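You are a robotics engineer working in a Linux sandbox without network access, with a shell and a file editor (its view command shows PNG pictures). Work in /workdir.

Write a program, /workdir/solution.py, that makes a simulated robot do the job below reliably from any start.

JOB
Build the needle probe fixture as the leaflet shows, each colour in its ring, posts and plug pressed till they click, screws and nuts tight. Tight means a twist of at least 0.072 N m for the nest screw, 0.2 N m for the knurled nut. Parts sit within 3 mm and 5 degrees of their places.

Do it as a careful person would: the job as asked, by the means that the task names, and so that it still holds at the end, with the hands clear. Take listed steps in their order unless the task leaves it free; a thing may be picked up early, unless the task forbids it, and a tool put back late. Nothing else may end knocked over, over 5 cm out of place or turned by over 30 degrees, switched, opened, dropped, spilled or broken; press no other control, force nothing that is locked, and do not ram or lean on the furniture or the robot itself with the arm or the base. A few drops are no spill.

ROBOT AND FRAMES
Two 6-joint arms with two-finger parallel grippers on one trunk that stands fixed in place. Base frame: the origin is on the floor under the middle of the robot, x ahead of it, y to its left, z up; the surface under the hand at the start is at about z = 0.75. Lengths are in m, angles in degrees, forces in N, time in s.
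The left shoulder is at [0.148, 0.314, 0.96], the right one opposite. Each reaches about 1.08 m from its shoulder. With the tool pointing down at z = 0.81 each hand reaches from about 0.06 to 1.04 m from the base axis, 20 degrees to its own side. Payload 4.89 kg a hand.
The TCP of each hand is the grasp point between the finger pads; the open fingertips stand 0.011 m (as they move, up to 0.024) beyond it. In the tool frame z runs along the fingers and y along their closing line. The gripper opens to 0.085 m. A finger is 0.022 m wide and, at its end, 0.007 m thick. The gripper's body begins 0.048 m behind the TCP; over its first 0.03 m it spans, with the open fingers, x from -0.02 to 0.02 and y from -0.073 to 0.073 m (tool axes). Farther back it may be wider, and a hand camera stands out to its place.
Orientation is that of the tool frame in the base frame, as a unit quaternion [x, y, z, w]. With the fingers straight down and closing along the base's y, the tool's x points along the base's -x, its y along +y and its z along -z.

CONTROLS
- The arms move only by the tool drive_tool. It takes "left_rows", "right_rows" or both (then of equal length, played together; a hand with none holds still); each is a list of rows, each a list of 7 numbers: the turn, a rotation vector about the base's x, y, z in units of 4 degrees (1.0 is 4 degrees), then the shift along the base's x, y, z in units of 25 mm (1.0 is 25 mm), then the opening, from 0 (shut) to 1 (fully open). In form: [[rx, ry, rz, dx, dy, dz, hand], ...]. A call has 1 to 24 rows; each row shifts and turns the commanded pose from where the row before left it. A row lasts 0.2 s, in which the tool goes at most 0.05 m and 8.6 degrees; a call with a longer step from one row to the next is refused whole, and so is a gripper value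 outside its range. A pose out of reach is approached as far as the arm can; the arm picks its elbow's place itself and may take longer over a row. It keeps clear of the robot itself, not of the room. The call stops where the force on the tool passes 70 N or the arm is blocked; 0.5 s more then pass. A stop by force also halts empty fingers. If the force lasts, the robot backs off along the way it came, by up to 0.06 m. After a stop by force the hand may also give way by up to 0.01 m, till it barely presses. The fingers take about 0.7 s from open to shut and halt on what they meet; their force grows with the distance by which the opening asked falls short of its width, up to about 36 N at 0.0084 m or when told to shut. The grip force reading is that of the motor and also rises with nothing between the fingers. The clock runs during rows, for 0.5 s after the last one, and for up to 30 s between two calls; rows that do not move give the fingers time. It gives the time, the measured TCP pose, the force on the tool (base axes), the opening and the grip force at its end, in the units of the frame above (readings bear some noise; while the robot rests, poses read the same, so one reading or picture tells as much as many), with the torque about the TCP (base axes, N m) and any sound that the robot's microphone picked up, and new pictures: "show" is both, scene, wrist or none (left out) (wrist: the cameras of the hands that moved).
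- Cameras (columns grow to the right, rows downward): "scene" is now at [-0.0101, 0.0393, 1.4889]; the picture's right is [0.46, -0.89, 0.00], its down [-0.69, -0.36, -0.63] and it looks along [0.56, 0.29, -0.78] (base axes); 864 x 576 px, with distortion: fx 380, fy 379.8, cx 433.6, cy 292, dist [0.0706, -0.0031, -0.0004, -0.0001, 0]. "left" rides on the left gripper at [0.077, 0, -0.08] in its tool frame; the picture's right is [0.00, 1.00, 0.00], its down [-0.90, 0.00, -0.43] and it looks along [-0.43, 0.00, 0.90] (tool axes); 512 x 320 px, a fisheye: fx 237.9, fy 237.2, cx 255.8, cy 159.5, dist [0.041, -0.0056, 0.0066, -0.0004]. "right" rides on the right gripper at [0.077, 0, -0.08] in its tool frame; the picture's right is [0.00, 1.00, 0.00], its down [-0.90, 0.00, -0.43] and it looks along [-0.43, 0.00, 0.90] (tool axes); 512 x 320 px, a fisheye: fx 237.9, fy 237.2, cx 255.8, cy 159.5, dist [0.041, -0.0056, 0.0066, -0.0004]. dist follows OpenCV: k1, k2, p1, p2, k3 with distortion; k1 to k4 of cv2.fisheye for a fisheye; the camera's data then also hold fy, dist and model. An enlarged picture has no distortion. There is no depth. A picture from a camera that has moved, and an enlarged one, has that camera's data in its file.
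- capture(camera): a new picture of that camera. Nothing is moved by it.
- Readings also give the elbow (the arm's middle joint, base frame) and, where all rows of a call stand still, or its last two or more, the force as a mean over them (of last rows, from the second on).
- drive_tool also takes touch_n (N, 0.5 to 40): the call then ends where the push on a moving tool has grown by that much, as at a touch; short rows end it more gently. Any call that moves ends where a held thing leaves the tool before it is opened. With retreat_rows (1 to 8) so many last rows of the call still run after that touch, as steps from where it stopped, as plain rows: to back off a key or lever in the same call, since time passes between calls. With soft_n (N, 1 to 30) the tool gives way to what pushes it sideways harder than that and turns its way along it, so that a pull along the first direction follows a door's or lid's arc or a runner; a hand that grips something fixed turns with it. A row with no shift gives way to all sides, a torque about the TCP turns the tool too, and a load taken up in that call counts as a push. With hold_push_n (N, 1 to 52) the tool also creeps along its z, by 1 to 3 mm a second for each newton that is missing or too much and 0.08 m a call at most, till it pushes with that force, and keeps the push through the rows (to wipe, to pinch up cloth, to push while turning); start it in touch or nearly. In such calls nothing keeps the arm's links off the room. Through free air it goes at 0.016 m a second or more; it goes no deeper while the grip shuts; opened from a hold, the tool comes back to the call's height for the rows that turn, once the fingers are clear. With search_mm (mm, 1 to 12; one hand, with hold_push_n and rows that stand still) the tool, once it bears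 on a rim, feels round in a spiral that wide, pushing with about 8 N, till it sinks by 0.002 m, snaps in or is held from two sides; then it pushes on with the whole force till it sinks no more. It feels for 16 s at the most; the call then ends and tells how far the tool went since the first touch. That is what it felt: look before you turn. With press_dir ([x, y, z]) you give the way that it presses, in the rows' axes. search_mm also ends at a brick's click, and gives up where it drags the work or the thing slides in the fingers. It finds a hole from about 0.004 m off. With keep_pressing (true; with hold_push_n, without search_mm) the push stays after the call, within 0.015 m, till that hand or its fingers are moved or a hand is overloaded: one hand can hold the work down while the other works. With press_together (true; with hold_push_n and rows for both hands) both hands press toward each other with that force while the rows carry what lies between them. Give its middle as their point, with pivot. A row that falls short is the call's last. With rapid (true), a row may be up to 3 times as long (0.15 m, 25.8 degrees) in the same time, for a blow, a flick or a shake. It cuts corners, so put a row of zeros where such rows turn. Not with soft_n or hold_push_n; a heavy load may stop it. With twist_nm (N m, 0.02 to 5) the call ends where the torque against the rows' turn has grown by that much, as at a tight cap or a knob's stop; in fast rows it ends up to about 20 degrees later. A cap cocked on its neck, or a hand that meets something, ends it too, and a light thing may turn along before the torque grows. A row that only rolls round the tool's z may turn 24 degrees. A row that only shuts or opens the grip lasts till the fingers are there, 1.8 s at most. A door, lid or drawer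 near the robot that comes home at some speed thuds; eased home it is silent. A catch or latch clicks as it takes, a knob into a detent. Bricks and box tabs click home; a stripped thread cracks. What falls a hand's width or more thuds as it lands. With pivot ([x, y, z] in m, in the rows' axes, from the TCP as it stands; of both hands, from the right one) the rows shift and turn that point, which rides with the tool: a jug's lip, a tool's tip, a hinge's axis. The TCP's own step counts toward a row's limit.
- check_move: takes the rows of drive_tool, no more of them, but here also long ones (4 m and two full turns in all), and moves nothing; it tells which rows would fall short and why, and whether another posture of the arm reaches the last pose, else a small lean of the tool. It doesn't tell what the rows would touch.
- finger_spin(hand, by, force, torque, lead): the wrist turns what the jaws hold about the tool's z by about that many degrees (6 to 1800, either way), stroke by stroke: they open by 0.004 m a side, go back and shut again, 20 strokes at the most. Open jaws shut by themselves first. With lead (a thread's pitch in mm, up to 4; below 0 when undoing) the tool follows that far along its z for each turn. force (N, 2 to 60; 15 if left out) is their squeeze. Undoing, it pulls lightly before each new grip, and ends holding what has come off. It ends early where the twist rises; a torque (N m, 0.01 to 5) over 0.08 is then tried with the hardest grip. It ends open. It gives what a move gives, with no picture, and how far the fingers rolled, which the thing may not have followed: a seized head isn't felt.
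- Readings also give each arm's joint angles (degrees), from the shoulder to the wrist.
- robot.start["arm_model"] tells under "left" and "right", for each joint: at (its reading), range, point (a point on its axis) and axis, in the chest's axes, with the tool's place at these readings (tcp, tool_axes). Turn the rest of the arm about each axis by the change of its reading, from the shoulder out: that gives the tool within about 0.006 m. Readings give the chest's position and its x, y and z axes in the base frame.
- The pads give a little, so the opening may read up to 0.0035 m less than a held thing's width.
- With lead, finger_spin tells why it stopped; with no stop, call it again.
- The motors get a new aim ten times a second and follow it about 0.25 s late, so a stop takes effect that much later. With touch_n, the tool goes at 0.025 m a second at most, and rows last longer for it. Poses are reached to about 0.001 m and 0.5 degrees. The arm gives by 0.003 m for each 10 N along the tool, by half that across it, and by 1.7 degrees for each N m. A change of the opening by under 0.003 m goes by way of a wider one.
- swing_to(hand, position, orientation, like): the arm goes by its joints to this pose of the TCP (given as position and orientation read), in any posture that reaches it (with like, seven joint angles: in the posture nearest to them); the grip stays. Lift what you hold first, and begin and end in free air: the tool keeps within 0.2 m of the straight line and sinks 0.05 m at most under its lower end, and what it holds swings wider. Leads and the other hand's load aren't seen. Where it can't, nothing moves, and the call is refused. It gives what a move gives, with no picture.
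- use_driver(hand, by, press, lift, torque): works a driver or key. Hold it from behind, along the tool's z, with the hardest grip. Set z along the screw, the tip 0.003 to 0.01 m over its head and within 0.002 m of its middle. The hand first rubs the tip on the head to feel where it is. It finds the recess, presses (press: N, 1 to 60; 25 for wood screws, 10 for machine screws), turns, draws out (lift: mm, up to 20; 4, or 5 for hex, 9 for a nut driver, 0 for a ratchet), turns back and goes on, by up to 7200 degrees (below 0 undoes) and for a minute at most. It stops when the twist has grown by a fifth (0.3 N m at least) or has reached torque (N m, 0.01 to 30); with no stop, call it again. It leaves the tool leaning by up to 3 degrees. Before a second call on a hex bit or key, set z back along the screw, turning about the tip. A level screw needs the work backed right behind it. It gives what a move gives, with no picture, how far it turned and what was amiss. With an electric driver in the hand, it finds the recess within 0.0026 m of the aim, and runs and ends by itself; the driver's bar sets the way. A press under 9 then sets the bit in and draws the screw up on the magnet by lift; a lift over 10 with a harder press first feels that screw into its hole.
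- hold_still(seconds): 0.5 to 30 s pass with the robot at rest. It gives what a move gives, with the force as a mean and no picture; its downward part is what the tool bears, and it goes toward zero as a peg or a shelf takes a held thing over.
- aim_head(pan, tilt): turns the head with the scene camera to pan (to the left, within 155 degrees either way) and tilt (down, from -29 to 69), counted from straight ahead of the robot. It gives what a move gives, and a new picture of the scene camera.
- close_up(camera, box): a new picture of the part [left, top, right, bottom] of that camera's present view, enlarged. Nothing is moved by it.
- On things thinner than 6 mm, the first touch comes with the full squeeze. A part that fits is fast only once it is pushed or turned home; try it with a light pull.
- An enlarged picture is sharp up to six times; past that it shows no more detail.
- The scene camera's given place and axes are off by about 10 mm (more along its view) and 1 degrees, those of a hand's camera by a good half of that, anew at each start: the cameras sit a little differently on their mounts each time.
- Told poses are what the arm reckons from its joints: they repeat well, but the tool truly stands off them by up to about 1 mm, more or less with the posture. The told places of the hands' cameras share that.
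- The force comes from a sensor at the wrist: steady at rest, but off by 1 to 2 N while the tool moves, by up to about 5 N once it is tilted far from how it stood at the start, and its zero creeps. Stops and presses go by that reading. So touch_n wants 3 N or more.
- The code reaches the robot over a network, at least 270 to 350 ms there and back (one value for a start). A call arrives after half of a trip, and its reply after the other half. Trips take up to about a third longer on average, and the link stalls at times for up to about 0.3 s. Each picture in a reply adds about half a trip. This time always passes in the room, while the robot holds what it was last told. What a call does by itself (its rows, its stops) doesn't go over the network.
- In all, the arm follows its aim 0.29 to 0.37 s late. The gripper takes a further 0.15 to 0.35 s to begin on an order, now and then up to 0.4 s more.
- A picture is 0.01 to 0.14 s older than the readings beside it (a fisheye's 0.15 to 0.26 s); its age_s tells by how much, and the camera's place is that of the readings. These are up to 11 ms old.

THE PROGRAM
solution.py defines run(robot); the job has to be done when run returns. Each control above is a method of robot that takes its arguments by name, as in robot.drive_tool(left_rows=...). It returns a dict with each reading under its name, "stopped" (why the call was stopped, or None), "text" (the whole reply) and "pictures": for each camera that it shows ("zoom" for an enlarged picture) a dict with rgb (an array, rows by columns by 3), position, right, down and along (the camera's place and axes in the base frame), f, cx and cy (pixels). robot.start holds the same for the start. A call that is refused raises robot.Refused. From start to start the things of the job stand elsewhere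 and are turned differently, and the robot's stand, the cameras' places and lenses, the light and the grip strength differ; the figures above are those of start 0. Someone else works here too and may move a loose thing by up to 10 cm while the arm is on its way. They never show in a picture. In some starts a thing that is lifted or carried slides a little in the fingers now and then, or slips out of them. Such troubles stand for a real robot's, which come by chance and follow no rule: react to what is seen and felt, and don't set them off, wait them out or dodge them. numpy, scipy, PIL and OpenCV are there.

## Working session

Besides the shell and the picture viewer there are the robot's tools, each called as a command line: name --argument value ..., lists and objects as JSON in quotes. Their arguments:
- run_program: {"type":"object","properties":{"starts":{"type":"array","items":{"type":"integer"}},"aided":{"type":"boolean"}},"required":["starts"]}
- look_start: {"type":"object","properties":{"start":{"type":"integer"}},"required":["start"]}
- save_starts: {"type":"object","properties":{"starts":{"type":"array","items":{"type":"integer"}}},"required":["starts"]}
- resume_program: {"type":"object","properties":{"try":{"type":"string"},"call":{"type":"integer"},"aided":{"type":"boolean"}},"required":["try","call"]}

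Start 0 reads:
time_s: 0.0
left_position: [0.4298, 0.5516, 1.0494]
left_orientation: [0.0, 1.0, 0.0, 0.0]
left_contact_force: [0.0, 0.0, 0.0]
left_moment: [0.0, 0.0, 0.0]
left_width: 0.0852
left_grasp_force: 0.1
left_joint angles: [-39.6, -15.8, 0.0, 117.2, 101.5, 90.0, -39.6]
left_elbow: [-0.025, 0.341, 1.3689]
right_position: [0.5599, 0.0002, 1.0085]
right_orientation: [-0.001, 1.0, 0.0, 0.001]
right_contact_force: [0.0, 0.0, 0.0]
right_moment: [0.0, 0.0, 0.0]
right_width: 0.0852
right_grasp_force: 0.2
right_joint angles: [28.2, 22.2, 0.0, 83.0, 105.3, 90.1, 28.2]
right_elbow: [0.198, -0.3379, 1.3538]
chest position: [0.0001, -0.0, 0.9598]
chest axes: [[1.0, 0.0, 0.0], [0.0, 1.0, 0.0], [0.0, 0.0, 1.0]]
head pan, tilt: [27.3, 51.1]
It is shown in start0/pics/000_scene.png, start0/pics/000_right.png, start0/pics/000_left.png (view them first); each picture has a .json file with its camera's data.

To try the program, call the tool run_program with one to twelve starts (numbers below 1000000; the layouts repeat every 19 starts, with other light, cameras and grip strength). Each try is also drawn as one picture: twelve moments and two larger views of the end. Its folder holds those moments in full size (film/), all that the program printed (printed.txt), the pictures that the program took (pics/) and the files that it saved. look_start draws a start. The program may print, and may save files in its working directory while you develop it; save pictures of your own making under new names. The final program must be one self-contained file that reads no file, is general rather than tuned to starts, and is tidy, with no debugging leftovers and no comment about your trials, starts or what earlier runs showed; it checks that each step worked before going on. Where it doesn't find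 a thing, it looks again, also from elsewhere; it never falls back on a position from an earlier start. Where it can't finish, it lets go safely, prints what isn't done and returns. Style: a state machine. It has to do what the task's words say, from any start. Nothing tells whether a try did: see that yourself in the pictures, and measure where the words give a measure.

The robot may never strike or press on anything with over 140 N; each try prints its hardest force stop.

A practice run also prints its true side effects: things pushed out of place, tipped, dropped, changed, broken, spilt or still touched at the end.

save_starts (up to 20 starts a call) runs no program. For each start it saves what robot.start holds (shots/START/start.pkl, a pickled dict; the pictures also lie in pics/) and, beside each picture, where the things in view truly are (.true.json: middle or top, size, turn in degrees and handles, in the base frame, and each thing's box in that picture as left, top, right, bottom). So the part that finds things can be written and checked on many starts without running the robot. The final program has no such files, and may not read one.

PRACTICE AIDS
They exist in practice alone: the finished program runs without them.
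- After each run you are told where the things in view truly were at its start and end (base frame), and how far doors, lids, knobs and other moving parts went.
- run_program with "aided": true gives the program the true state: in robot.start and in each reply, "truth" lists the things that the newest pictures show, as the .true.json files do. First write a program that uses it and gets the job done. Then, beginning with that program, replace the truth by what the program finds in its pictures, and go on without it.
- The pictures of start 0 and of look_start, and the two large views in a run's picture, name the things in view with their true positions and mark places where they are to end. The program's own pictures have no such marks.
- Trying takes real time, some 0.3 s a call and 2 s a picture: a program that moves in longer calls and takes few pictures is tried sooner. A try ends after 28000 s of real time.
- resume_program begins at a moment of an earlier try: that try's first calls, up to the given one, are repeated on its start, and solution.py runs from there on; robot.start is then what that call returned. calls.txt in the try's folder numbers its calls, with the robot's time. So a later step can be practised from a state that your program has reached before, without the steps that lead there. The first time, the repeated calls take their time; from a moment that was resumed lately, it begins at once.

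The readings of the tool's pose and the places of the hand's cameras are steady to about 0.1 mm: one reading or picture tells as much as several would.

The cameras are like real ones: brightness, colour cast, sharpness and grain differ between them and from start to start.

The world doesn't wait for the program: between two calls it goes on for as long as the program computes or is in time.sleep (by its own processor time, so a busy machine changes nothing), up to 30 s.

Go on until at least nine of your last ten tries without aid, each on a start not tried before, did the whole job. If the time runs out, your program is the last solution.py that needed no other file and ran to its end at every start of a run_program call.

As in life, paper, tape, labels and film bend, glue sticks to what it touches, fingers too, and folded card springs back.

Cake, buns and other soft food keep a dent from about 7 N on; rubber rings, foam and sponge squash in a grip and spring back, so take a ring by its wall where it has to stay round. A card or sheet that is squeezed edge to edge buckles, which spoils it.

```bash
cd /workdir; ls -laR . | head -50; nproc; free -g; python3 -c "import cv2, numpy, scipy, sys; print(cv2.__version__, numpy.__version__, scipy.__version__, sys.version)"
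```

```text
.:
total 16
drwxr-xr-x  4 agent agent 4096 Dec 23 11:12 .
drwxr-xr-x 22 root  root  4096 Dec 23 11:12 ..
drwxr-xr-x  2 agent agent 4096 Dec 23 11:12 pics
drwxr-xr-x  3 agent agent 4096 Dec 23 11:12 start0

./pics:
total 8
drwxr-xr-x 2 agent agent 4096 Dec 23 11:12 .
drwxr-xr-x 4 agent agent 4096 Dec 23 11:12 ..

./start0:
total 12
drwxr-xr-x 3 agent agent 4096 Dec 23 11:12 .
drwxr-xr-x 4 agent agent 4096 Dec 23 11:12 ..
drwxr-xr-x 2 agent agent 4096 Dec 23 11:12 pics

./start0/pics:
total 1292
drwxr-xr-x 2 agent agent   4096 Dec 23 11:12 .
drwxr-xr-x 3 agent agent   4096 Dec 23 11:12 ..
-rw-r--r-- 1 agent agent    273 Jan  1  1970 000_left.json
-rw-r--r-- 1 agent agent 256927 Jan  1  1970 000_left.png
-rw-r--r-- 1 agent agent    272 Jan  1  1970 000_right.json
-rw-r--r-- 1 agent agent 261384 Jan  1  1970 000_right.png
-rw-r--r-- 1 agent agent    279 Jan  1  1970 000_scene.json
-rw-r--r-- 1 agent agent 780752 Jan  1  1970 000_scene.png
2
               total        used        free      shared  buff/cache   available
Mem:               3           0           3           0           0           3
Swap:              0           0           0
4.12.0 2.3.5 1.16.1 3.13.15 (main, Aug  5 2026, 12:25:43) [GCC 15.3.0]
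```

View /workdir/start0/pics/000_scene.png

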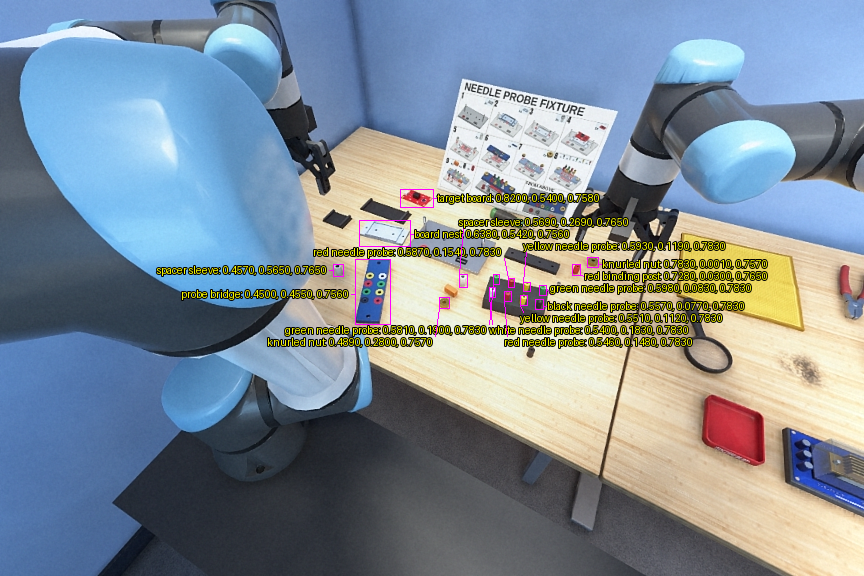

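View /workdir/start0/pics/000_right.png

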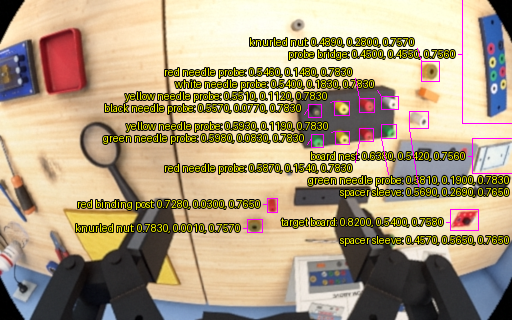

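View /workdir/start0/pics/000_left.png

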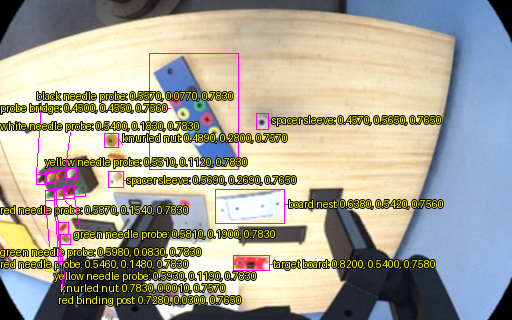

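save_starts --starts '[0,1,2,3,4,5,6,7,8,9,10,11,12,13,14,15,16,17,18]'

```text
shots/0: start.pkl, pics/000_scene.true.json, pics/000_right.true.json, pics/000_left.true.json
shots/1: start.pkl, pics/000_scene.true.json, pics/000_right.true.json, pics/000_left.true.json
shots/2: start.pkl, pics/000_scene.true.json, pics/000_right.true.json, pics/000_left.true.json
shots/3: start.pkl, pics/000_scene.true.json, pics/000_right.true.json, pics/000_left.true.json
shots/4: start.pkl, pics/000_scene.true.json, pics/000_right.true.json, pics/000_left.true.json
shots/5: start.pkl, pics/000_scene.true.json, pics/000_right.true.json, pics/000_left.true.json
shots/6: start.pkl, pics/000_scene.true.json, pics/000_right.true.json, pics/000_left.true.json
shots/7: start.pkl, pics/000_scene.true.json, pics/000_right.true.json, pics/000_left.true.json
shots/8: start.pkl, pics/000_scene.true.json, pics/000_right.true.json, pics/000_left.true.json
shots/9: start.pkl, pics/000_scene.true.json, pics/000_right.true.json, pics/000_left.true.json
shots/10: start.pkl, pics/000_scene.true.json, pics/000_right.true.json, pics/000_left.true.json
shots/11: start.pkl, pics/000_scene.true.json, pics/000_right.true.json, pics/000_left.true.json
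shots/12: start.pkl, pics/000_scene.true.json, pics/000_right.true.json, pics/000_left.true.json
shots/13: start.pkl, pics/000_scene.true.json, pics/000_right.true.json, pics/000_left.true.json
shots/14: start.pkl, pics/000_scene.true.json, pics/000_right.true.json, pics/000_left.true.json
shots/15: start.pkl, pics/000_scene.true.json, pics/000_right.true.json, pics/000_left.true.json
shots/16: start.pkl, pics/000_scene.true.json, pics/000_right.true.json, pics/000_left.true.json
shots/17: start.pkl, pics/000_scene.true.json, pics/000_right.true.json, pics/000_left.true.json
shots/18: start.pkl, pics/000_scene.true.json, pics/000_right.true.json, pics/000_left.true.json
```

```bash
cd /workdir; cat start0/pics/*.json; ls -R shots | head -40
```

```text
{"position": [0.3531, 0.5517, 1.1288], "right": [0.0015, 1.0, -0.0011], "down": [0.9026, -0.0009, 0.4305], "along": [0.4305, -0.0016, -0.9026], "f": 237.9, "cx": 255.8, "cy": 159.5, "fy": 237.2, "dist": [0.041, -0.0056, 0.0066, -0.0004], "model": "fisheye", "age_s": 0.183}{"position": [0.4824, -0.0011, 1.0877], "right": [-0.0003, 1.0, -0.0017], "down": [0.902, 0.0011, 0.4317], "along": [0.4317, -0.0014, -0.902], "f": 237.9, "cx": 255.8, "cy": 159.5, "fy": 237.2, "dist": [0.041, -0.0056, 0.0066, -0.0004], "model": "fisheye", "age_s": 0.178}{"position": [-0.0101, 0.0393, 1.4889], "right": [0.4593, -0.8883, 0.0], "down": [-0.6912, -0.3574, -0.6281], "along": [0.5579, 0.2885, -0.7781], "f": 380.0, "cx": 433.6, "cy": 292.0, "fy": 379.8, "dist": [0.0706, -0.0031, -0.0004, -0.0001, 0], "model": "radial", "age_s": 0.043}shots:
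0
1
10
11
12
13
14
15
16
17
18
2
3
4
5
6
7
8
9

shots/0:
pics
start.pkl

shots/0/pics:
000_left.json
000_left.png
000_left.true.json
000_right.json
000_right.png
000_right.true.json
000_scene.json
000_scene.png
000_scene.true.json

shots/1:
pics
start.pkl
```

```bash
cd /workdir; cat shots/0/pics/000_scene.true.json; echo; python3 -c "
import pickle
d=pickle.load(open('shots/0/start.pkl','rb'))
for k,v in d.items():
    if k=='pictures':
        for c,p in v.items(): print(c,{a:(b if a!='rgb' else b.shape) for a,b in p.items()})
    else: print(k,':',v)
"
```

```text
{"time_s": 0.0, "things": [{"name": "board nest", "centre": [0.638, 0.542, 0.756], "size": [0.13, 0.058, 0.013], "yaw": -82.0, "tilt": 0, "foot_top_z": [0.75, 0.763], "box": [359, 220, 410, 246]}, {"name": "target board", "centre": [0.82, 0.54, 0.758], "size": [0.086, 0.05, 0.016], "yaw": -95.0, "tilt": 0, "foot_top_z": [0.75, 0.766], "box": [400, 189, 433, 207]}, {"name": "probe bridge", "centre": [0.45, 0.455, 0.756], "size": [0.196, 0.056, 0.012], "yaw": 24.0, "tilt": 0, "foot_top_z": [0.75, 0.762], "box": [355, 259, 390, 324]}, {"name": "red needle probe", "centre": [0.587, 0.154, 0.783], "size": [0.012, 0.012, 0.054], "yaw": -81.0, "tilt": 0, "foot_top_z": [0.756, 0.81], "box": [508, 278, 514, 287]}, {"name": "yellow needle probe", "centre": [0.551, 0.112, 0.783], "size": [0.012, 0.012, 0.054], "yaw": -81.0, "tilt": 0, "foot_top_z": [0.756, 0.81], "box": [520, 295, 527, 305]}, {"name": "green needle probe", "centre": [0.598, 0.083, 0.783], "size": [0.012, 0.012, 0.054], "yaw": -81.0, "tilt": 0, "foot_top_z": [0.756, 0.81], "box": [539, 285, 546, 295]}, {"name": "white needle probe", "centre": [0.54, 0.183, 0.783], "size": [0.012, 0.012, 0.054], "yaw": -81.0, "tilt": 0, "foot_top_z": [0.756, 0.81], "box":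 [489, 287, 495, 297]}, {"name": "black needle probe", "centre": [0.557, 0.077, 0.783], "size": [0.012, 0.012, 0.054], "yaw": -81.0, "tilt": 0, "foot_top_z": [0.756, 0.81], "box": [535, 299, 543, 309]}, {"name": "green needle probe", "centre": [0.581, 0.19, 0.783], "size": [0.012, 0.012, 0.054], "yaw": -81.0, "tilt": 0, "foot_top_z": [0.756, 0.81], "box": [493, 274, 499, 284]}, {"name": "red needle probe", "centre": [0.546, 0.148, 0.783], "size": [0.012, 0.012, 0.054], "yaw": -81.0, "tilt": 0, "foot_top_z": [0.756, 0.81], "box": [504, 291, 511, 301]}, {"name": "yellow needle probe", "centre": [0.593, 0.119, 0.783], "size": [0.012, 0.012, 0.054], "yaw": -81.0, "tilt": 0, "foot_top_z": [0.756, 0.81], "box": [523, 282, 530, 291]}, {"name": "spacer sleeve", "centre": [0.569, 0.269, 0.765], "size": [0.017, 0.017, 0.03], "yaw": 104.0, "tilt": 0, "foot_top_z": [0.75, 0.78], "box": [459, 274, 467, 287]}, {"name": "spacer sleeve", "centre": [0.457, 0.565, 0.765], "size": [0.017, 0.017, 0.03], "yaw": 163.0, "tilt": 0, "foot_top_z": [0.75, 0.78], "box": [333, 264, 343, 276]}, {"name": "knurled nut", "centre": [0.489, 0.28, 0.757], "size": [0.024, 0.024, 0.014], "yaw": 3.0, "tilt": 0, "foot_top_z": [0.75, 0.764], "box": [439, 297, 449, 308]}, {"name": "knurled nut", "centre": [0.783, 0.001, 0.757], "size": [0.024, 0.024, 0.014], "yaw": 26.0, "tilt": 0, "foot_top_z": [0.75, 0.764], "box": [587, 257, 598, 267]}, {"name": "red binding post", "centre": [0.728, 0.03, 0.765], "size": [0.015, 0.015, 0.03], "yaw": 149.0, "tilt": 0, "foot_top_z": [0.75, 0.78], "box": [572, 264, 580, 275]}]}
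stopped : None
text : time_s: 0.0
left_position: [0.4298, 0.5516, 1.0494]
left_orientation: [0.0, 1.0, 0.0, 0.0]
left_contact_force: [0.0, 0.0, 0.0]
left_moment: [0.0, 0.0, 0.0]
left_width: 0.0852
left_grasp_force: 0.1
left_joint angles: [-39.6, -15.8, 0.0, 117.2, 101.5, 90.0, -39.6]
left_elbow: [-0.025, 0.341, 1.3689]
right_position: [0.5599, 0.0002, 1.0085]
right_orientation: [-0.001, 1.0, 0.0, 0.001]
right_contact_force: [0.0, 0.0, 0.0]
right_moment: [0.0, 0.0, 0.0]
right_width: 0.0852
right_grasp_force: 0.2
right_joint angles: [28.2, 22.2, 0.0, 83.0, 105.3, 90.1, 28.2]
right_elbow: [0.198, -0.3379, 1.3538]
chest position: [0.0001, -0.0, 0.9598]
chest axes: [[1.0, 0.0, 0.0], [0.0, 1.0, 0.0], [0.0, 0.0, 1.0]]
head pan, tilt: [27.3, 51.1]
time_s : 0.0
left_position : [0.4298, 0.5516, 1.0494]
left_orientation : [0.0, 1.0, 0.0, 0.0]
left_contact_force : [0.0, 0.0, 0.0]
left_moment : [0.0, 0.0, 0.0]
left_width : 0.0852
left_grasp_force : 0.1
left_joint angles : [-39.6, -15.8, 0.0, 117.2, 101.5, 90.0, -39.6]
left_elbow : [-0.025, 0.341, 1.3689]
right_position : [0.5599, 0.0002, 1.0085]
right_orientation : [-0.001, 1.0, 0.0, 0.001]
right_contact_force : [0.0, 0.0, 0.0]
right_moment : [0.0, 0.0, 0.0]
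right_width : 0.0852
right_grasp_force : 0.2
right_joint angles : [28.2, 22.2, 0.0, 83.0, 105.3, 90.1, 28.2]
right_elbow : [0.198, -0.3379, 1.3538]
chest position : [0.0001, -0.0, 0.9598]
chest axes : [[1.0, 0.0, 0.0], [0.0, 1.0, 0.0], [0.0, 0.0, 1.0]]
head pan, tilt : [27.3, 51.1]
scene {'position': array([-0.0101,  0.0393,  1.4889]), 'right': array([ 0.4593, -0.8883,  0.    ]), 'down': array([-0.6912, -0.3574, -0.6281]), 'along': array([ 0.5579,  0.2885, -0.7781]), 'f': 380.0, 'cx': 433.6, 'cy': 292.0, 'fy': 379.8, 'dist': array([ 0.0706, -0.0031, -0.0004, -0.0001,  0.    ]), 'model': 'radial', 'age_s': 0.043, 'rgb': (576, 864, 3)}
right {'position': array([ 0.4824, -0.0011,  1.0877]), 'right': array([-3.0e-04,  1.0e+00, -1.7e-03]), 'down': array([0.902 , 0.0011, 0.4317]), 'along': array([ 0.4317, -0.0014, -0.902 ]), 'f': 237.9, 'cx': 255.8, 'cy': 159.5, 'fy': 237.2, 'dist': array([ 0.041 , -0.0056,  0.0066, -0.0004]), 'model': 'fisheye', 'age_s': 0.178, 'rgb': (320, 512, 3)}
left {'position': array([0.3531, 0.5517, 1.1288]), 'right': array([ 0.0015,  1.    , -0.0011]), 'down': array([ 9.026e-01, -9.000e-04,  4.305e-01]), 'along': array([ 0.4305, -0.0016, -0.9026]), 'f': 237.9, 'cx': 255.8, 'cy': 159.5, 'fy': 237.2, 'dist': array([ 0.041 , -0.0056,  0.0066, -0.0004]), 'model': 'fisheye', 'age_s': 0.183, 'rgb': (320, 512, 3)}
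arm_model : {'left': {'at': [-39.57, -15.76, 0.0, 117.19, 101.45, 89.98, -39.59], 'range': [[-170.0, 170.0], [-95.0, 112.0], [0.0, 0.0], [2.0, 164.0], [-66.0, 273.0], [-170.0, 170.0], [-175.0, 175.0]], 'point': [[0.06, 0.42, 0.0], [0.1479, 0.3136, 0.0], [0.1479, 0.3136, 0.0], [-0.0245, 0.3411, 0.409], [0.2717, 0.5858, 0.3314], [0.3526, 0.4879, 0.3314], [0.4297, 0.5516, 0.2314]], 'axis': [[0.0, 0.0, -1.0], [-0.637, 0.7709, 0.0], [0.0, 0.0, 0.0], [-0.637, 0.7709, 0.0], [0.637, -0.7709, 0.0], [0.7709, 0.637, 0.0004], [-0.0005, 0.0, 1.0]], 'slides': [False, False, False, False, False, False, False], 'tcp': [0.4298, 0.5516, 0.0893], 'tool_axes': [[-1.0, 0.0004, -0.0005], [0.0004, 1.0, 0.0], [0.0005, 0.0, -1.0]]}, 'right': {'at': [28.22, 22.19, 0.0, 83.04, 105.31, 90.08, 28.15], 'range': [[-170.0, 170.0], [-95.0, 112.0], [0.0, 0.0], [2.0, 164.0], [-66.0, 273.0], [-170.0, 170.0], [-175.0, 175.0]], 'point': [[0.06, -0.42, 0.0], [-0.0053, -0.2984, 0.0], [-0.0053, -0.2984, 0.0], [0.1981, -0.3379, 0.3935], [0.5314, -0.1591, 0.2905], [0.4713, -0.0472, 0.2905], [0.5596, 0.0001, 0.1906]], 'axis': [[0.0, 0.0, 1.0], [-0.4729, 0.8811, 0.0], [0.0, 0.0, 0.0], [-0.4729, 0.8811, 0.0], [0.4729, -0.8811, 0.0], [-0.8811, -0.4729, -0.0012], [0.0017, -0.0007, -1.0]], 'slides': [False, False, False, False, False, False, False], 'tcp': [0.5599, 0.0, 0.0486], 'tool_axes': [[-1.0, -0.0012, -0.0017], [-0.0012, 1.0, -0.0007], [0.0017, -0.0007, -1.0]]}}
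```

View /workdir/shots/0/pics/000_scene.png

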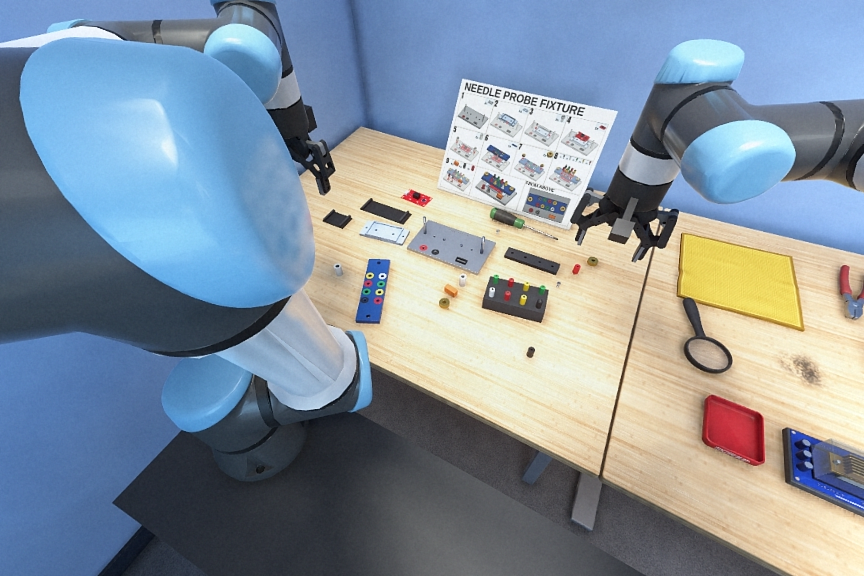

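```bash
cd /workdir; cat > solution.py <<'EOF'
def run(robot):
    for box in [[425,70,635,235],[450,90,540,150],[520,100,615,165],[440,125,530,195],[510,140,600,200],[470,165,590,232],
                [400,200,520,290],[310,180,440,270],[480,195,610,290],[320,250,440,330],[430,260,560,365]]:
        r = robot.close_up(camera="scene", box=box)
        p = r["pictures"]["zoom"]
        print(box, {k:(v if k!='rgb' else v.shape) for k,v in p.items()})
    print(r["text"])
    print(r.get("truth"))
    print([a for a in dir(robot) if not a.startswith('_')])
EOF
python3 - <<'EOF'
from PIL import Image
ims=[Image.open(f'/workdir/shots/{i}/pics/000_scene.png') for i in range(19)]
for k in range(0,19,6):
    W=Image.new('RGB',(864*2,576*3))
    for j,im in enumerate(ims[k+1:k+7]):
        W.paste(im,((j%2)*864,(j//2)*576))
    W.save(f'/tmp/m{k}.png')
EOF
```

```text
(no output)
```

run_program --starts '[0]' --aided true

```text
start 0: the program ran to its end; ended at 7 s after 11 calls; force stops 0; side effects: none; picture: runs/002_start0/film.png
truly, at the start (base frame, m): board nest middle [0.638, 0.542, 0.756], turned -82.0 degrees; target board middle [0.82, 0.54, 0.758], turned -95.0 degrees; probe bridge middle [0.45, 0.455, 0.756], turned 24.0 degrees; red needle probe middle [0.587, 0.154, 0.783], turned -81.0 degrees; yellow needle probe middle [0.551, 0.112, 0.783], turned -81.0 degrees; green needle probe middle [0.598, 0.083, 0.783], turned -81.0 degrees; white needle probe middle [0.54, 0.183, 0.783], turned -81.0 degrees; black needle probe middle [0.557, 0.077, 0.783], turned -81.0 degrees; green needle probe middle [0.581, 0.19, 0.783], turned -81.0 degrees; red needle probe middle [0.546, 0.148, 0.783], turned -81.0 degrees; yellow needle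 probe middle [0.593, 0.119, 0.783], turned -81.0 degrees; spacer sleeve middle [0.569, 0.269, 0.765], turned 104.0 degrees; spacer sleeve middle [0.457, 0.565, 0.765], turned 163.0 degrees; knurled nut middle [0.489, 0.28, 0.757], turned 3.0 degrees; knurled nut middle [0.783, 0.001, 0.757], turned 26.0 degrees; red binding post middle [0.728, 0.03, 0.765], turned 149.0 degrees
truly, at the end (base frame, m): board nest middle [0.638, 0.542, 0.756], turned -82.0 degrees; target board middle [0.82, 0.54, 0.758], turned -95.0 degrees; probe bridge middle [0.45, 0.455, 0.756], turned 24.0 degrees; red needle probe middle [0.587, 0.154, 0.783], turned -81.0 degrees; yellow needle probe middle [0.551, 0.112, 0.783], turned -81.0 degrees; green needle probe middle [0.598, 0.083, 0.783], turned -81.0 degrees; white needle probe middle [0.54, 0.183, 0.783], turned -81.0 degrees; black needle probe middle [0.557, 0.077, 0.783], turned -81.0 degrees; green needle probe middle [0.581, 0.19, 0.783], turned -81.0 degrees; red needle probe middle [0.546, 0.148, 0.783], turned -81.0 degrees; yellow needle probe middle [0.593, 0.119, 0.783], turned -81.0 degrees; spacer sleeve middle [0.569, 0.269, 0.765], turned 104.0 degrees; spacer sleeve middle [0.457, 0.565, 0.765], turned 163.0 degrees; nest screw middle [0.668, 0.056, 0.758], turned 69.0 degrees; knurled nut middle [0.489, 0.28, 0.757], turned 3.0 degrees; knurled nut middle [0.783, 0.001, 0.757], turned 26.0 degrees
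0.5579,  0.2885, -0.7782]), 'f': 2087.5, 'cx': 97.3, 'cy': 175.5, 'age_s': 0.03, 'rgb': (576, 864, 3)}
5.49 times; it has an f, cx and cy of its own
[{'name': 'board nest', 'centre': [0.638, 0.542, 0.756], 'size': [0.13, 0.058, 0.013], 'yaw': -82.0, 'tilt': 0, 'foot_top_z': [0.75, 0.763]}, {'name': 'target board', 'centre': [0.82, 0.54, 0.758], 'size': [0.086, 0.05, 0.016], 'yaw': -95.0, 'tilt': 0, 'foot_top_z': [0.75, 0.766]}, {'name': 'probe bridge', 'centre': [0.45, 0.455, 0.756], 'size': [0.196, 0.056, 0.012], 'yaw': 24.0, 'tilt': 0, 'foot_top_z': [0.75, 0.762]}, {'name': 'red needle probe', 'centre': [0.587, 0.154, 0.783], 'size': [0.012, 0.012, 0.054], 'yaw': -81.0, 'tilt': 0, 'foot_top_z': [0.756, 0.81]}, {'name': 'yellow needle probe', 'centre': [0.551, 0.112, 0.783], 'size': [0.012, 0.012, 0.054], 'yaw': -81.0, 'tilt': 0, 'foot_top_z': [0.756, 0.81]}, {'name': 'green needle probe', 'centre': [0.598, 0.083, 0.783], 'size': [0.012, 0.012, 0.054], 'yaw': -81.0, 'tilt': 0, 'foot_top_z': [0.756, 0.81]}, {'name': 'white needle probe', 'centre': [0.54, 0.183, 0.783], 'size': [0.012, 0.012, 0.054], 'yaw': -81.0, 'tilt': 0, 'foot_top_z': [0.756, 0.81]}, {'name': 'black needle probe', 'centre': [0.557, 0.077, 0.783], 'size': [0.012, 0.012, 0.054], 'yaw': -81.0, 'tilt': 0, 'foot_top_z': [0.756, 0.81]}, {'name': 'green needle probe', 'centre': [0.581, 0.19, 0.783], 'size': [0.012, 0.012, 0.054], 'yaw': -81.0, 'tilt': 0, 'foot_top_z': [0.756, 0.81]}, {'name': 'red needle probe', 'centre': [0.546, 0.148, 0.783], 'size': [0.012, 0.012, 0.054], 'yaw': -81.0, 'tilt': 0, 'foot_top_z': [0.756, 0.81]}, {'name': 'yellow needle probe', 'centre': [0.593, 0.119, 0.783], 'size': [0.012, 0.012, 0.054], 'yaw': -81.0, 'tilt': 0, 'foot_top_z': [0.756, 0.81]}, {'name': 'spacer sleeve', 'centre':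 [0.569, 0.269, 0.765], 'size': [0.017, 0.017, 0.03], 'yaw': 104.0, 'tilt': 0, 'foot_top_z': [0.75, 0.78]}, {'name': 'spacer sleeve', 'centre': [0.457, 0.565, 0.765], 'size': [0.017, 0.017, 0.03], 'yaw': 163.0, 'tilt': 0, 'foot_top_z': [0.75, 0.78]}, {'name': 'nest screw', 'centre': [0.668, 0.056, 0.758], 'size': [0.009, 0.009, 0.016], 'yaw': 69.0, 'tilt': 0, 'foot_top_z': [0.75, 0.766]}, {'name': 'knurled nut', 'centre': [0.489, 0.28, 0.757], 'size': [0.024, 0.024, 0.014], 'yaw': 3.0, 'tilt': 0, 'foot_top_z': [0.75, 0.764]}, {'name': 'knurled nut', 'centre': [0.783, 0.001, 0.757], 'size': [0.024, 0.024, 0.014], 'yaw': 26.0, 'tilt': 0, 'foot_top_z': [0.75, 0.764]}]
['Refused', 'start']
```

```bash
cd /workdir; ls runs/*/ runs/*/pics; cat runs/002_start0/calls.txt; head -c 1500 runs/002_start0/printed.txt
```

```text
runs/002_start0/:
calls.txt
film
film.png
pics
printed.txt
solution.py

runs/002_start0/pics:
000_left.json
000_left.png
000_right.json
000_right.png
000_scene.json
000_scene.png
001_zoom.json
001_zoom.png
002_zoom.json
002_zoom.png
003_zoom.json
003_zoom.png
004_zoom.json
004_zoom.png
005_zoom.json
005_zoom.png
006_zoom.json
006_zoom.png
007_zoom.json
007_zoom.png
008_zoom.json
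008_zoom.png
009_zoom.json
009_zoom.png
010_zoom.json
010_zoom.png
012_zoom.json
012_zoom.png
1 0.3 s close_up
2 0.8 s close_up
3 1.5 s close_up
4 2.0 s close_up
5 2.6 s close_up
6 3.2 s close_up
7 3.8 s close_up
8 4.3 s close_up
9 5.0 s close_up
10 5.5 s close_up
11 6.1 s close_up
[425, 70, 635, 235] {'position': array([-0.0101,  0.0393,  1.4889]), 'right': array([ 0.4593, -0.8883,  0.    ]), 'down': array([-0.6912, -0.3574, -0.6281]), 'along': array([ 0.5579,  0.2885, -0.7781]), 'f': 1358.1, 'cx': 94.5, 'cy': 775.5, 'age_s': 0.036, 'rgb': (576, 864, 3)}
[450, 90, 540, 150] {'position': array([-0.0101,  0.0393,  1.4889]), 'right': array([ 0.4593, -0.8883,  0.    ]), 'down': array([-0.6912, -0.3574, -0.6281]), 'along': array([ 0.5579,  0.2885, -0.7781]), 'f': 3699.4, 'cx': -156.8, 'cy': 1933.7, 'age_s': 0.041, 'rgb': (576, 864, 3)}
[520, 100, 615, 165] {'position': array([-0.0101,  0.0393,  1.4889]), 'right': array([ 0.4593, -0.8883,  0.    ]), 'down': array([-0.6912, -0.3574, -0.6281]), 'along': array([ 0.5579,  0.2885, -0.7782]), 'f': 3423.6, 'cx': -748.4, 'cy': 1694.6, 'age_s': 0.026, 'rgb': (576, 864, 3)}
[440, 125, 530, 195] {'position': array([-0.0101,  0.0393,  1.4889]), 'right': array([ 0.4593, -0.8883,  0.    ]), 'down': array([-0.6912, -0.3574, -0.6281]), 'along': array([ 0.5579,  0.2885, -0.7782]), 'f': 3185.0, 'cx': 5.3, 'cy': 1381.7, 'age_s': 0.031, 'rgb': (576, 864, 3)}
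[510, 140, 600, 200] {'position': array([-0.0101,  0.0393,  1.4889]), 'right': array([ 0.4593, -0.8883,  0.    ]), 'down': array([-0.6912, -0.3574, -0.6281]), 'along': array([ 0.5579,  0.2885, -0.7782]), 'f': 3681.4, 'cx': -725.5, 'cy': 1452.5, 'age_s': 0.025, 'rgb': (576, 864, 3)}
[470, 165, 590, 232] {'position': array([-0.0101,  0.0393,  1.4889]), 'right': array([ 0.4593
```

View /tmp/m0.png

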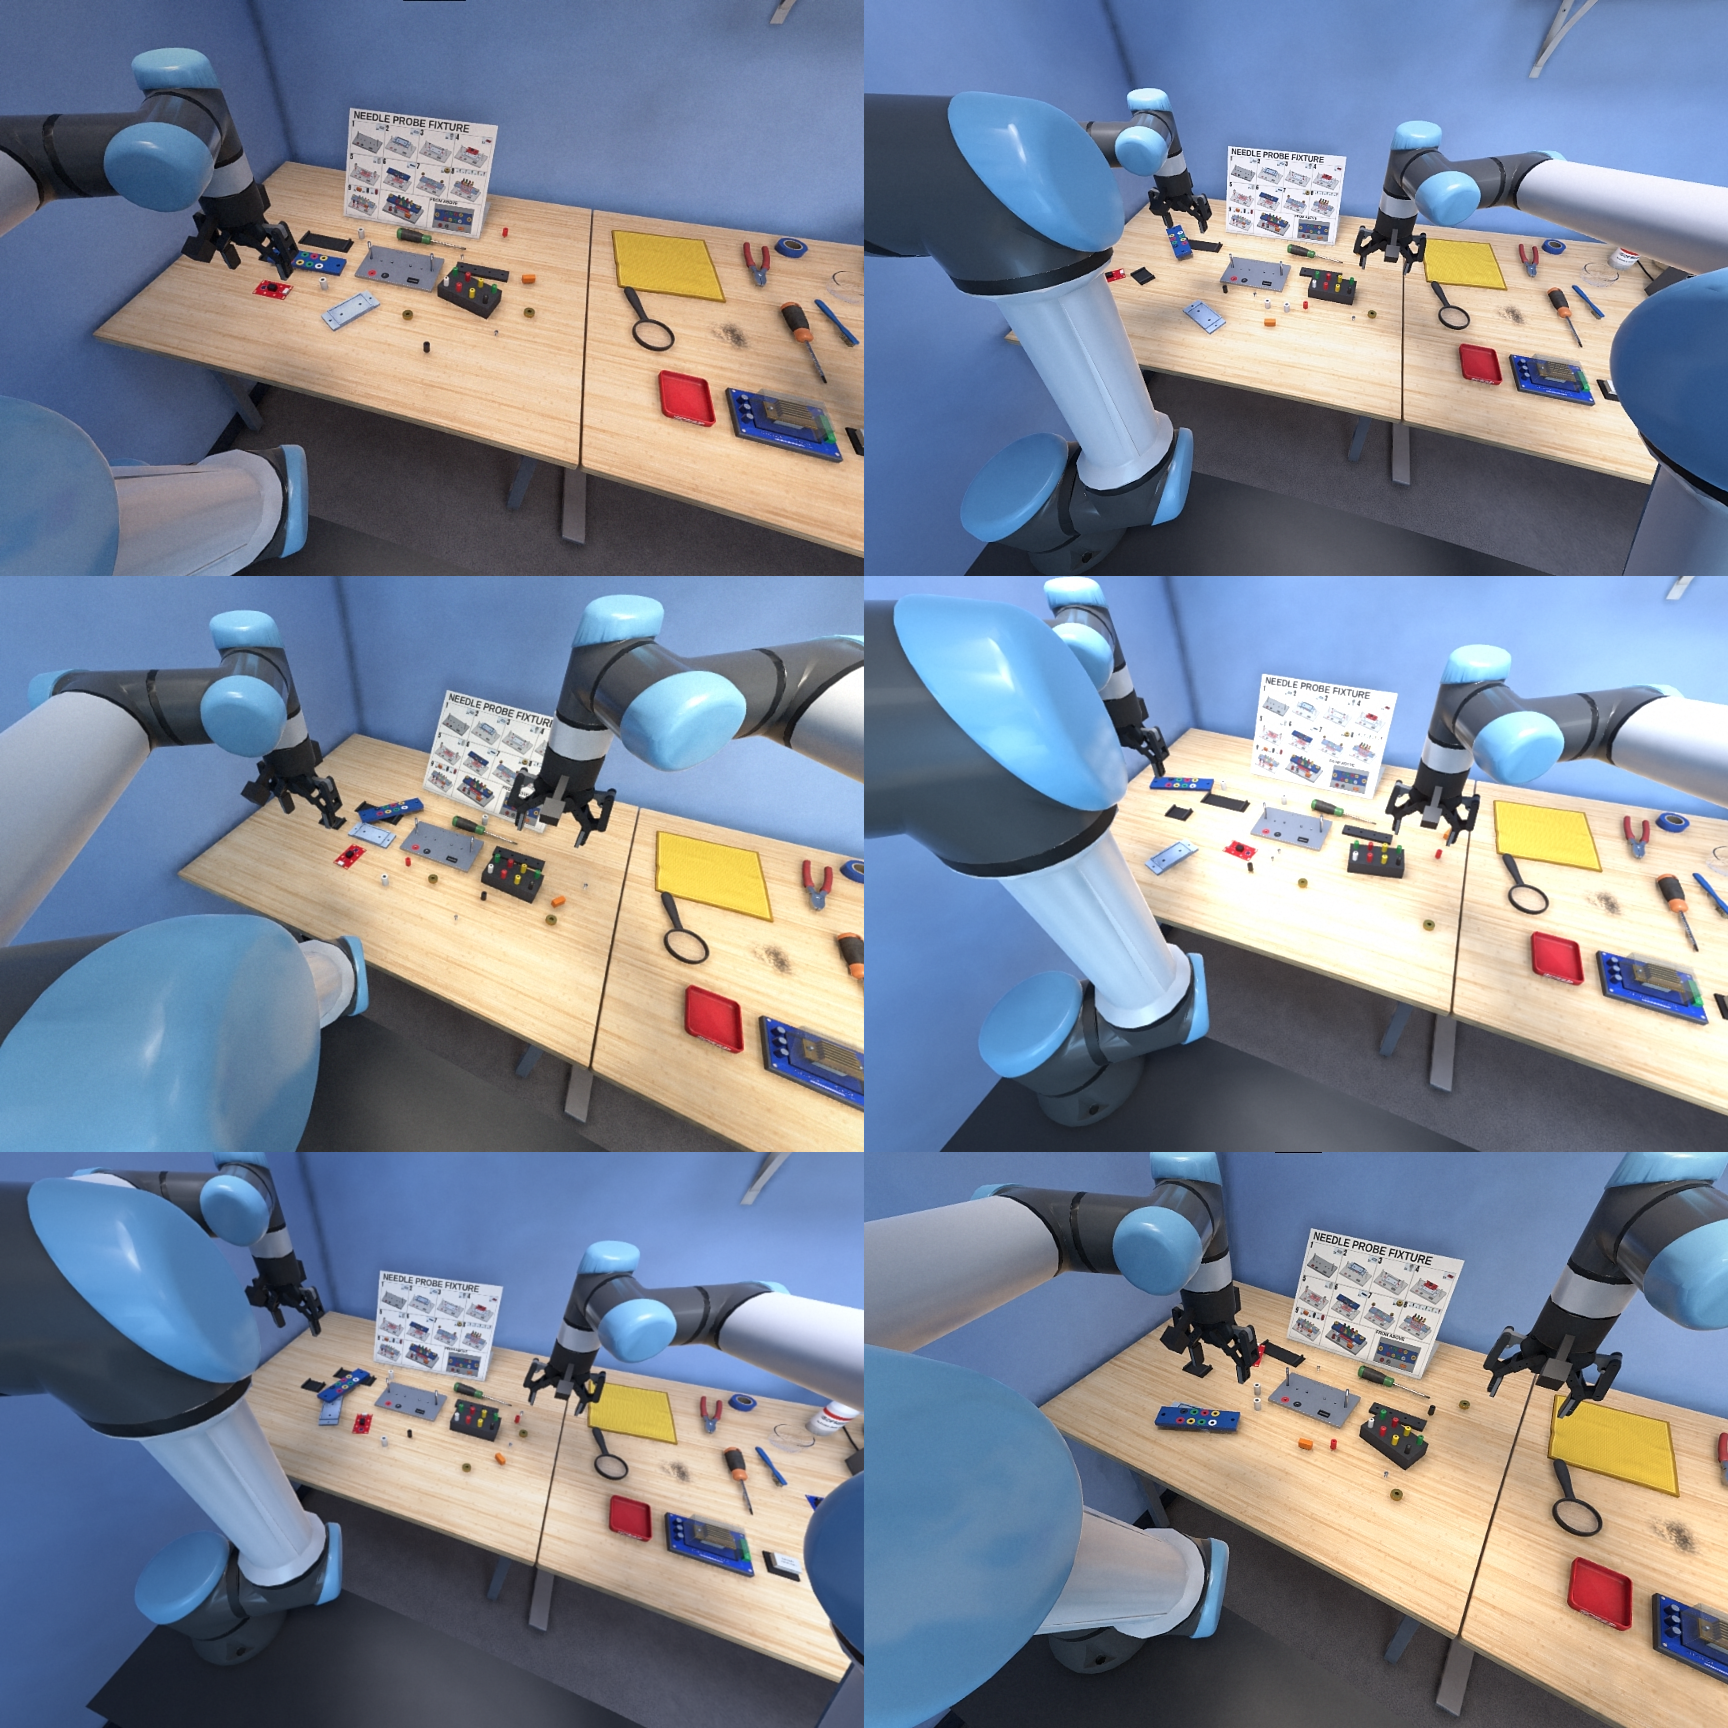

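View /workdir/runs/002_start0/pics/001_zoom.png

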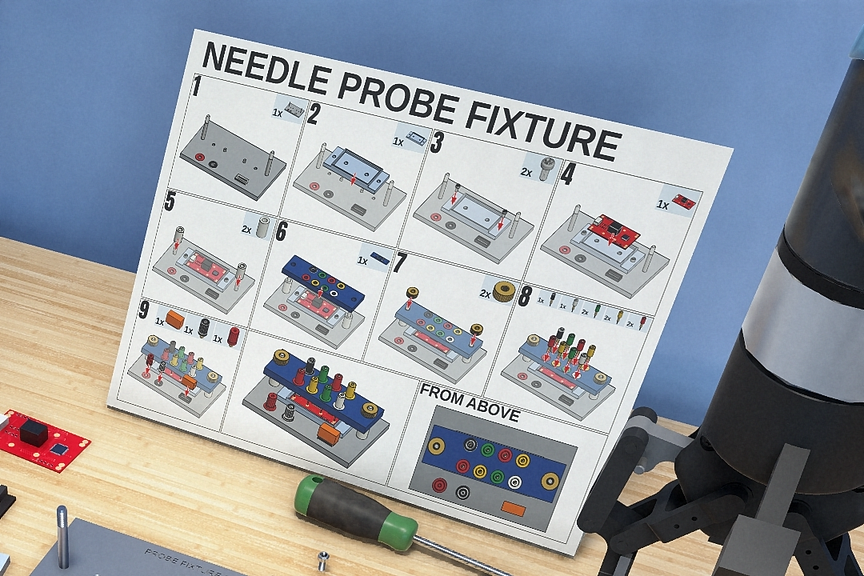

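```bash
cd /workdir; mkdir -p dev; cat > dev/mont.py <<'EOF'
import sys
from PIL import Image, ImageDraw
def mont(files, out, cols=2, scale=1.0, label=True):
    ims=[Image.open(f).convert('RGB') for f in files]
    ims=[im.resize((int(im.width*scale),int(im.height*scale)),Image.LANCZOS) for im in ims]
    w=max(i.width for i in ims); h=max(i.height for i in ims)
    rows=(len(ims)+cols-1)//cols
    W=Image.new('RGB',(w*cols,h*rows))
    for j,im in enumerate(ims):
        if label: ImageDraw.Draw(im).text((3,3),'/'.join(files[j].split('/')[-3:]),fill=(255,0,255))
        W.paste(im,((j%cols)*w,(j//cols)*h))
    W.save(out)
if __name__=='__main__':
    mont(sys.argv[4:],sys.argv[1],int(sys.argv[2]),float(sys.argv[3]))
EOF
python3 dev/mont.py /tmp/a.png 2 1 runs/002_start0/pics/00[2-6]_zoom.png;python3 dev/mont.py /tmp/b.png 2 1 runs/002_start0/pics/00[7-9]_zoom.png runs/002_start0/pics/01*_zoom.png
```

```text
(no output)
```

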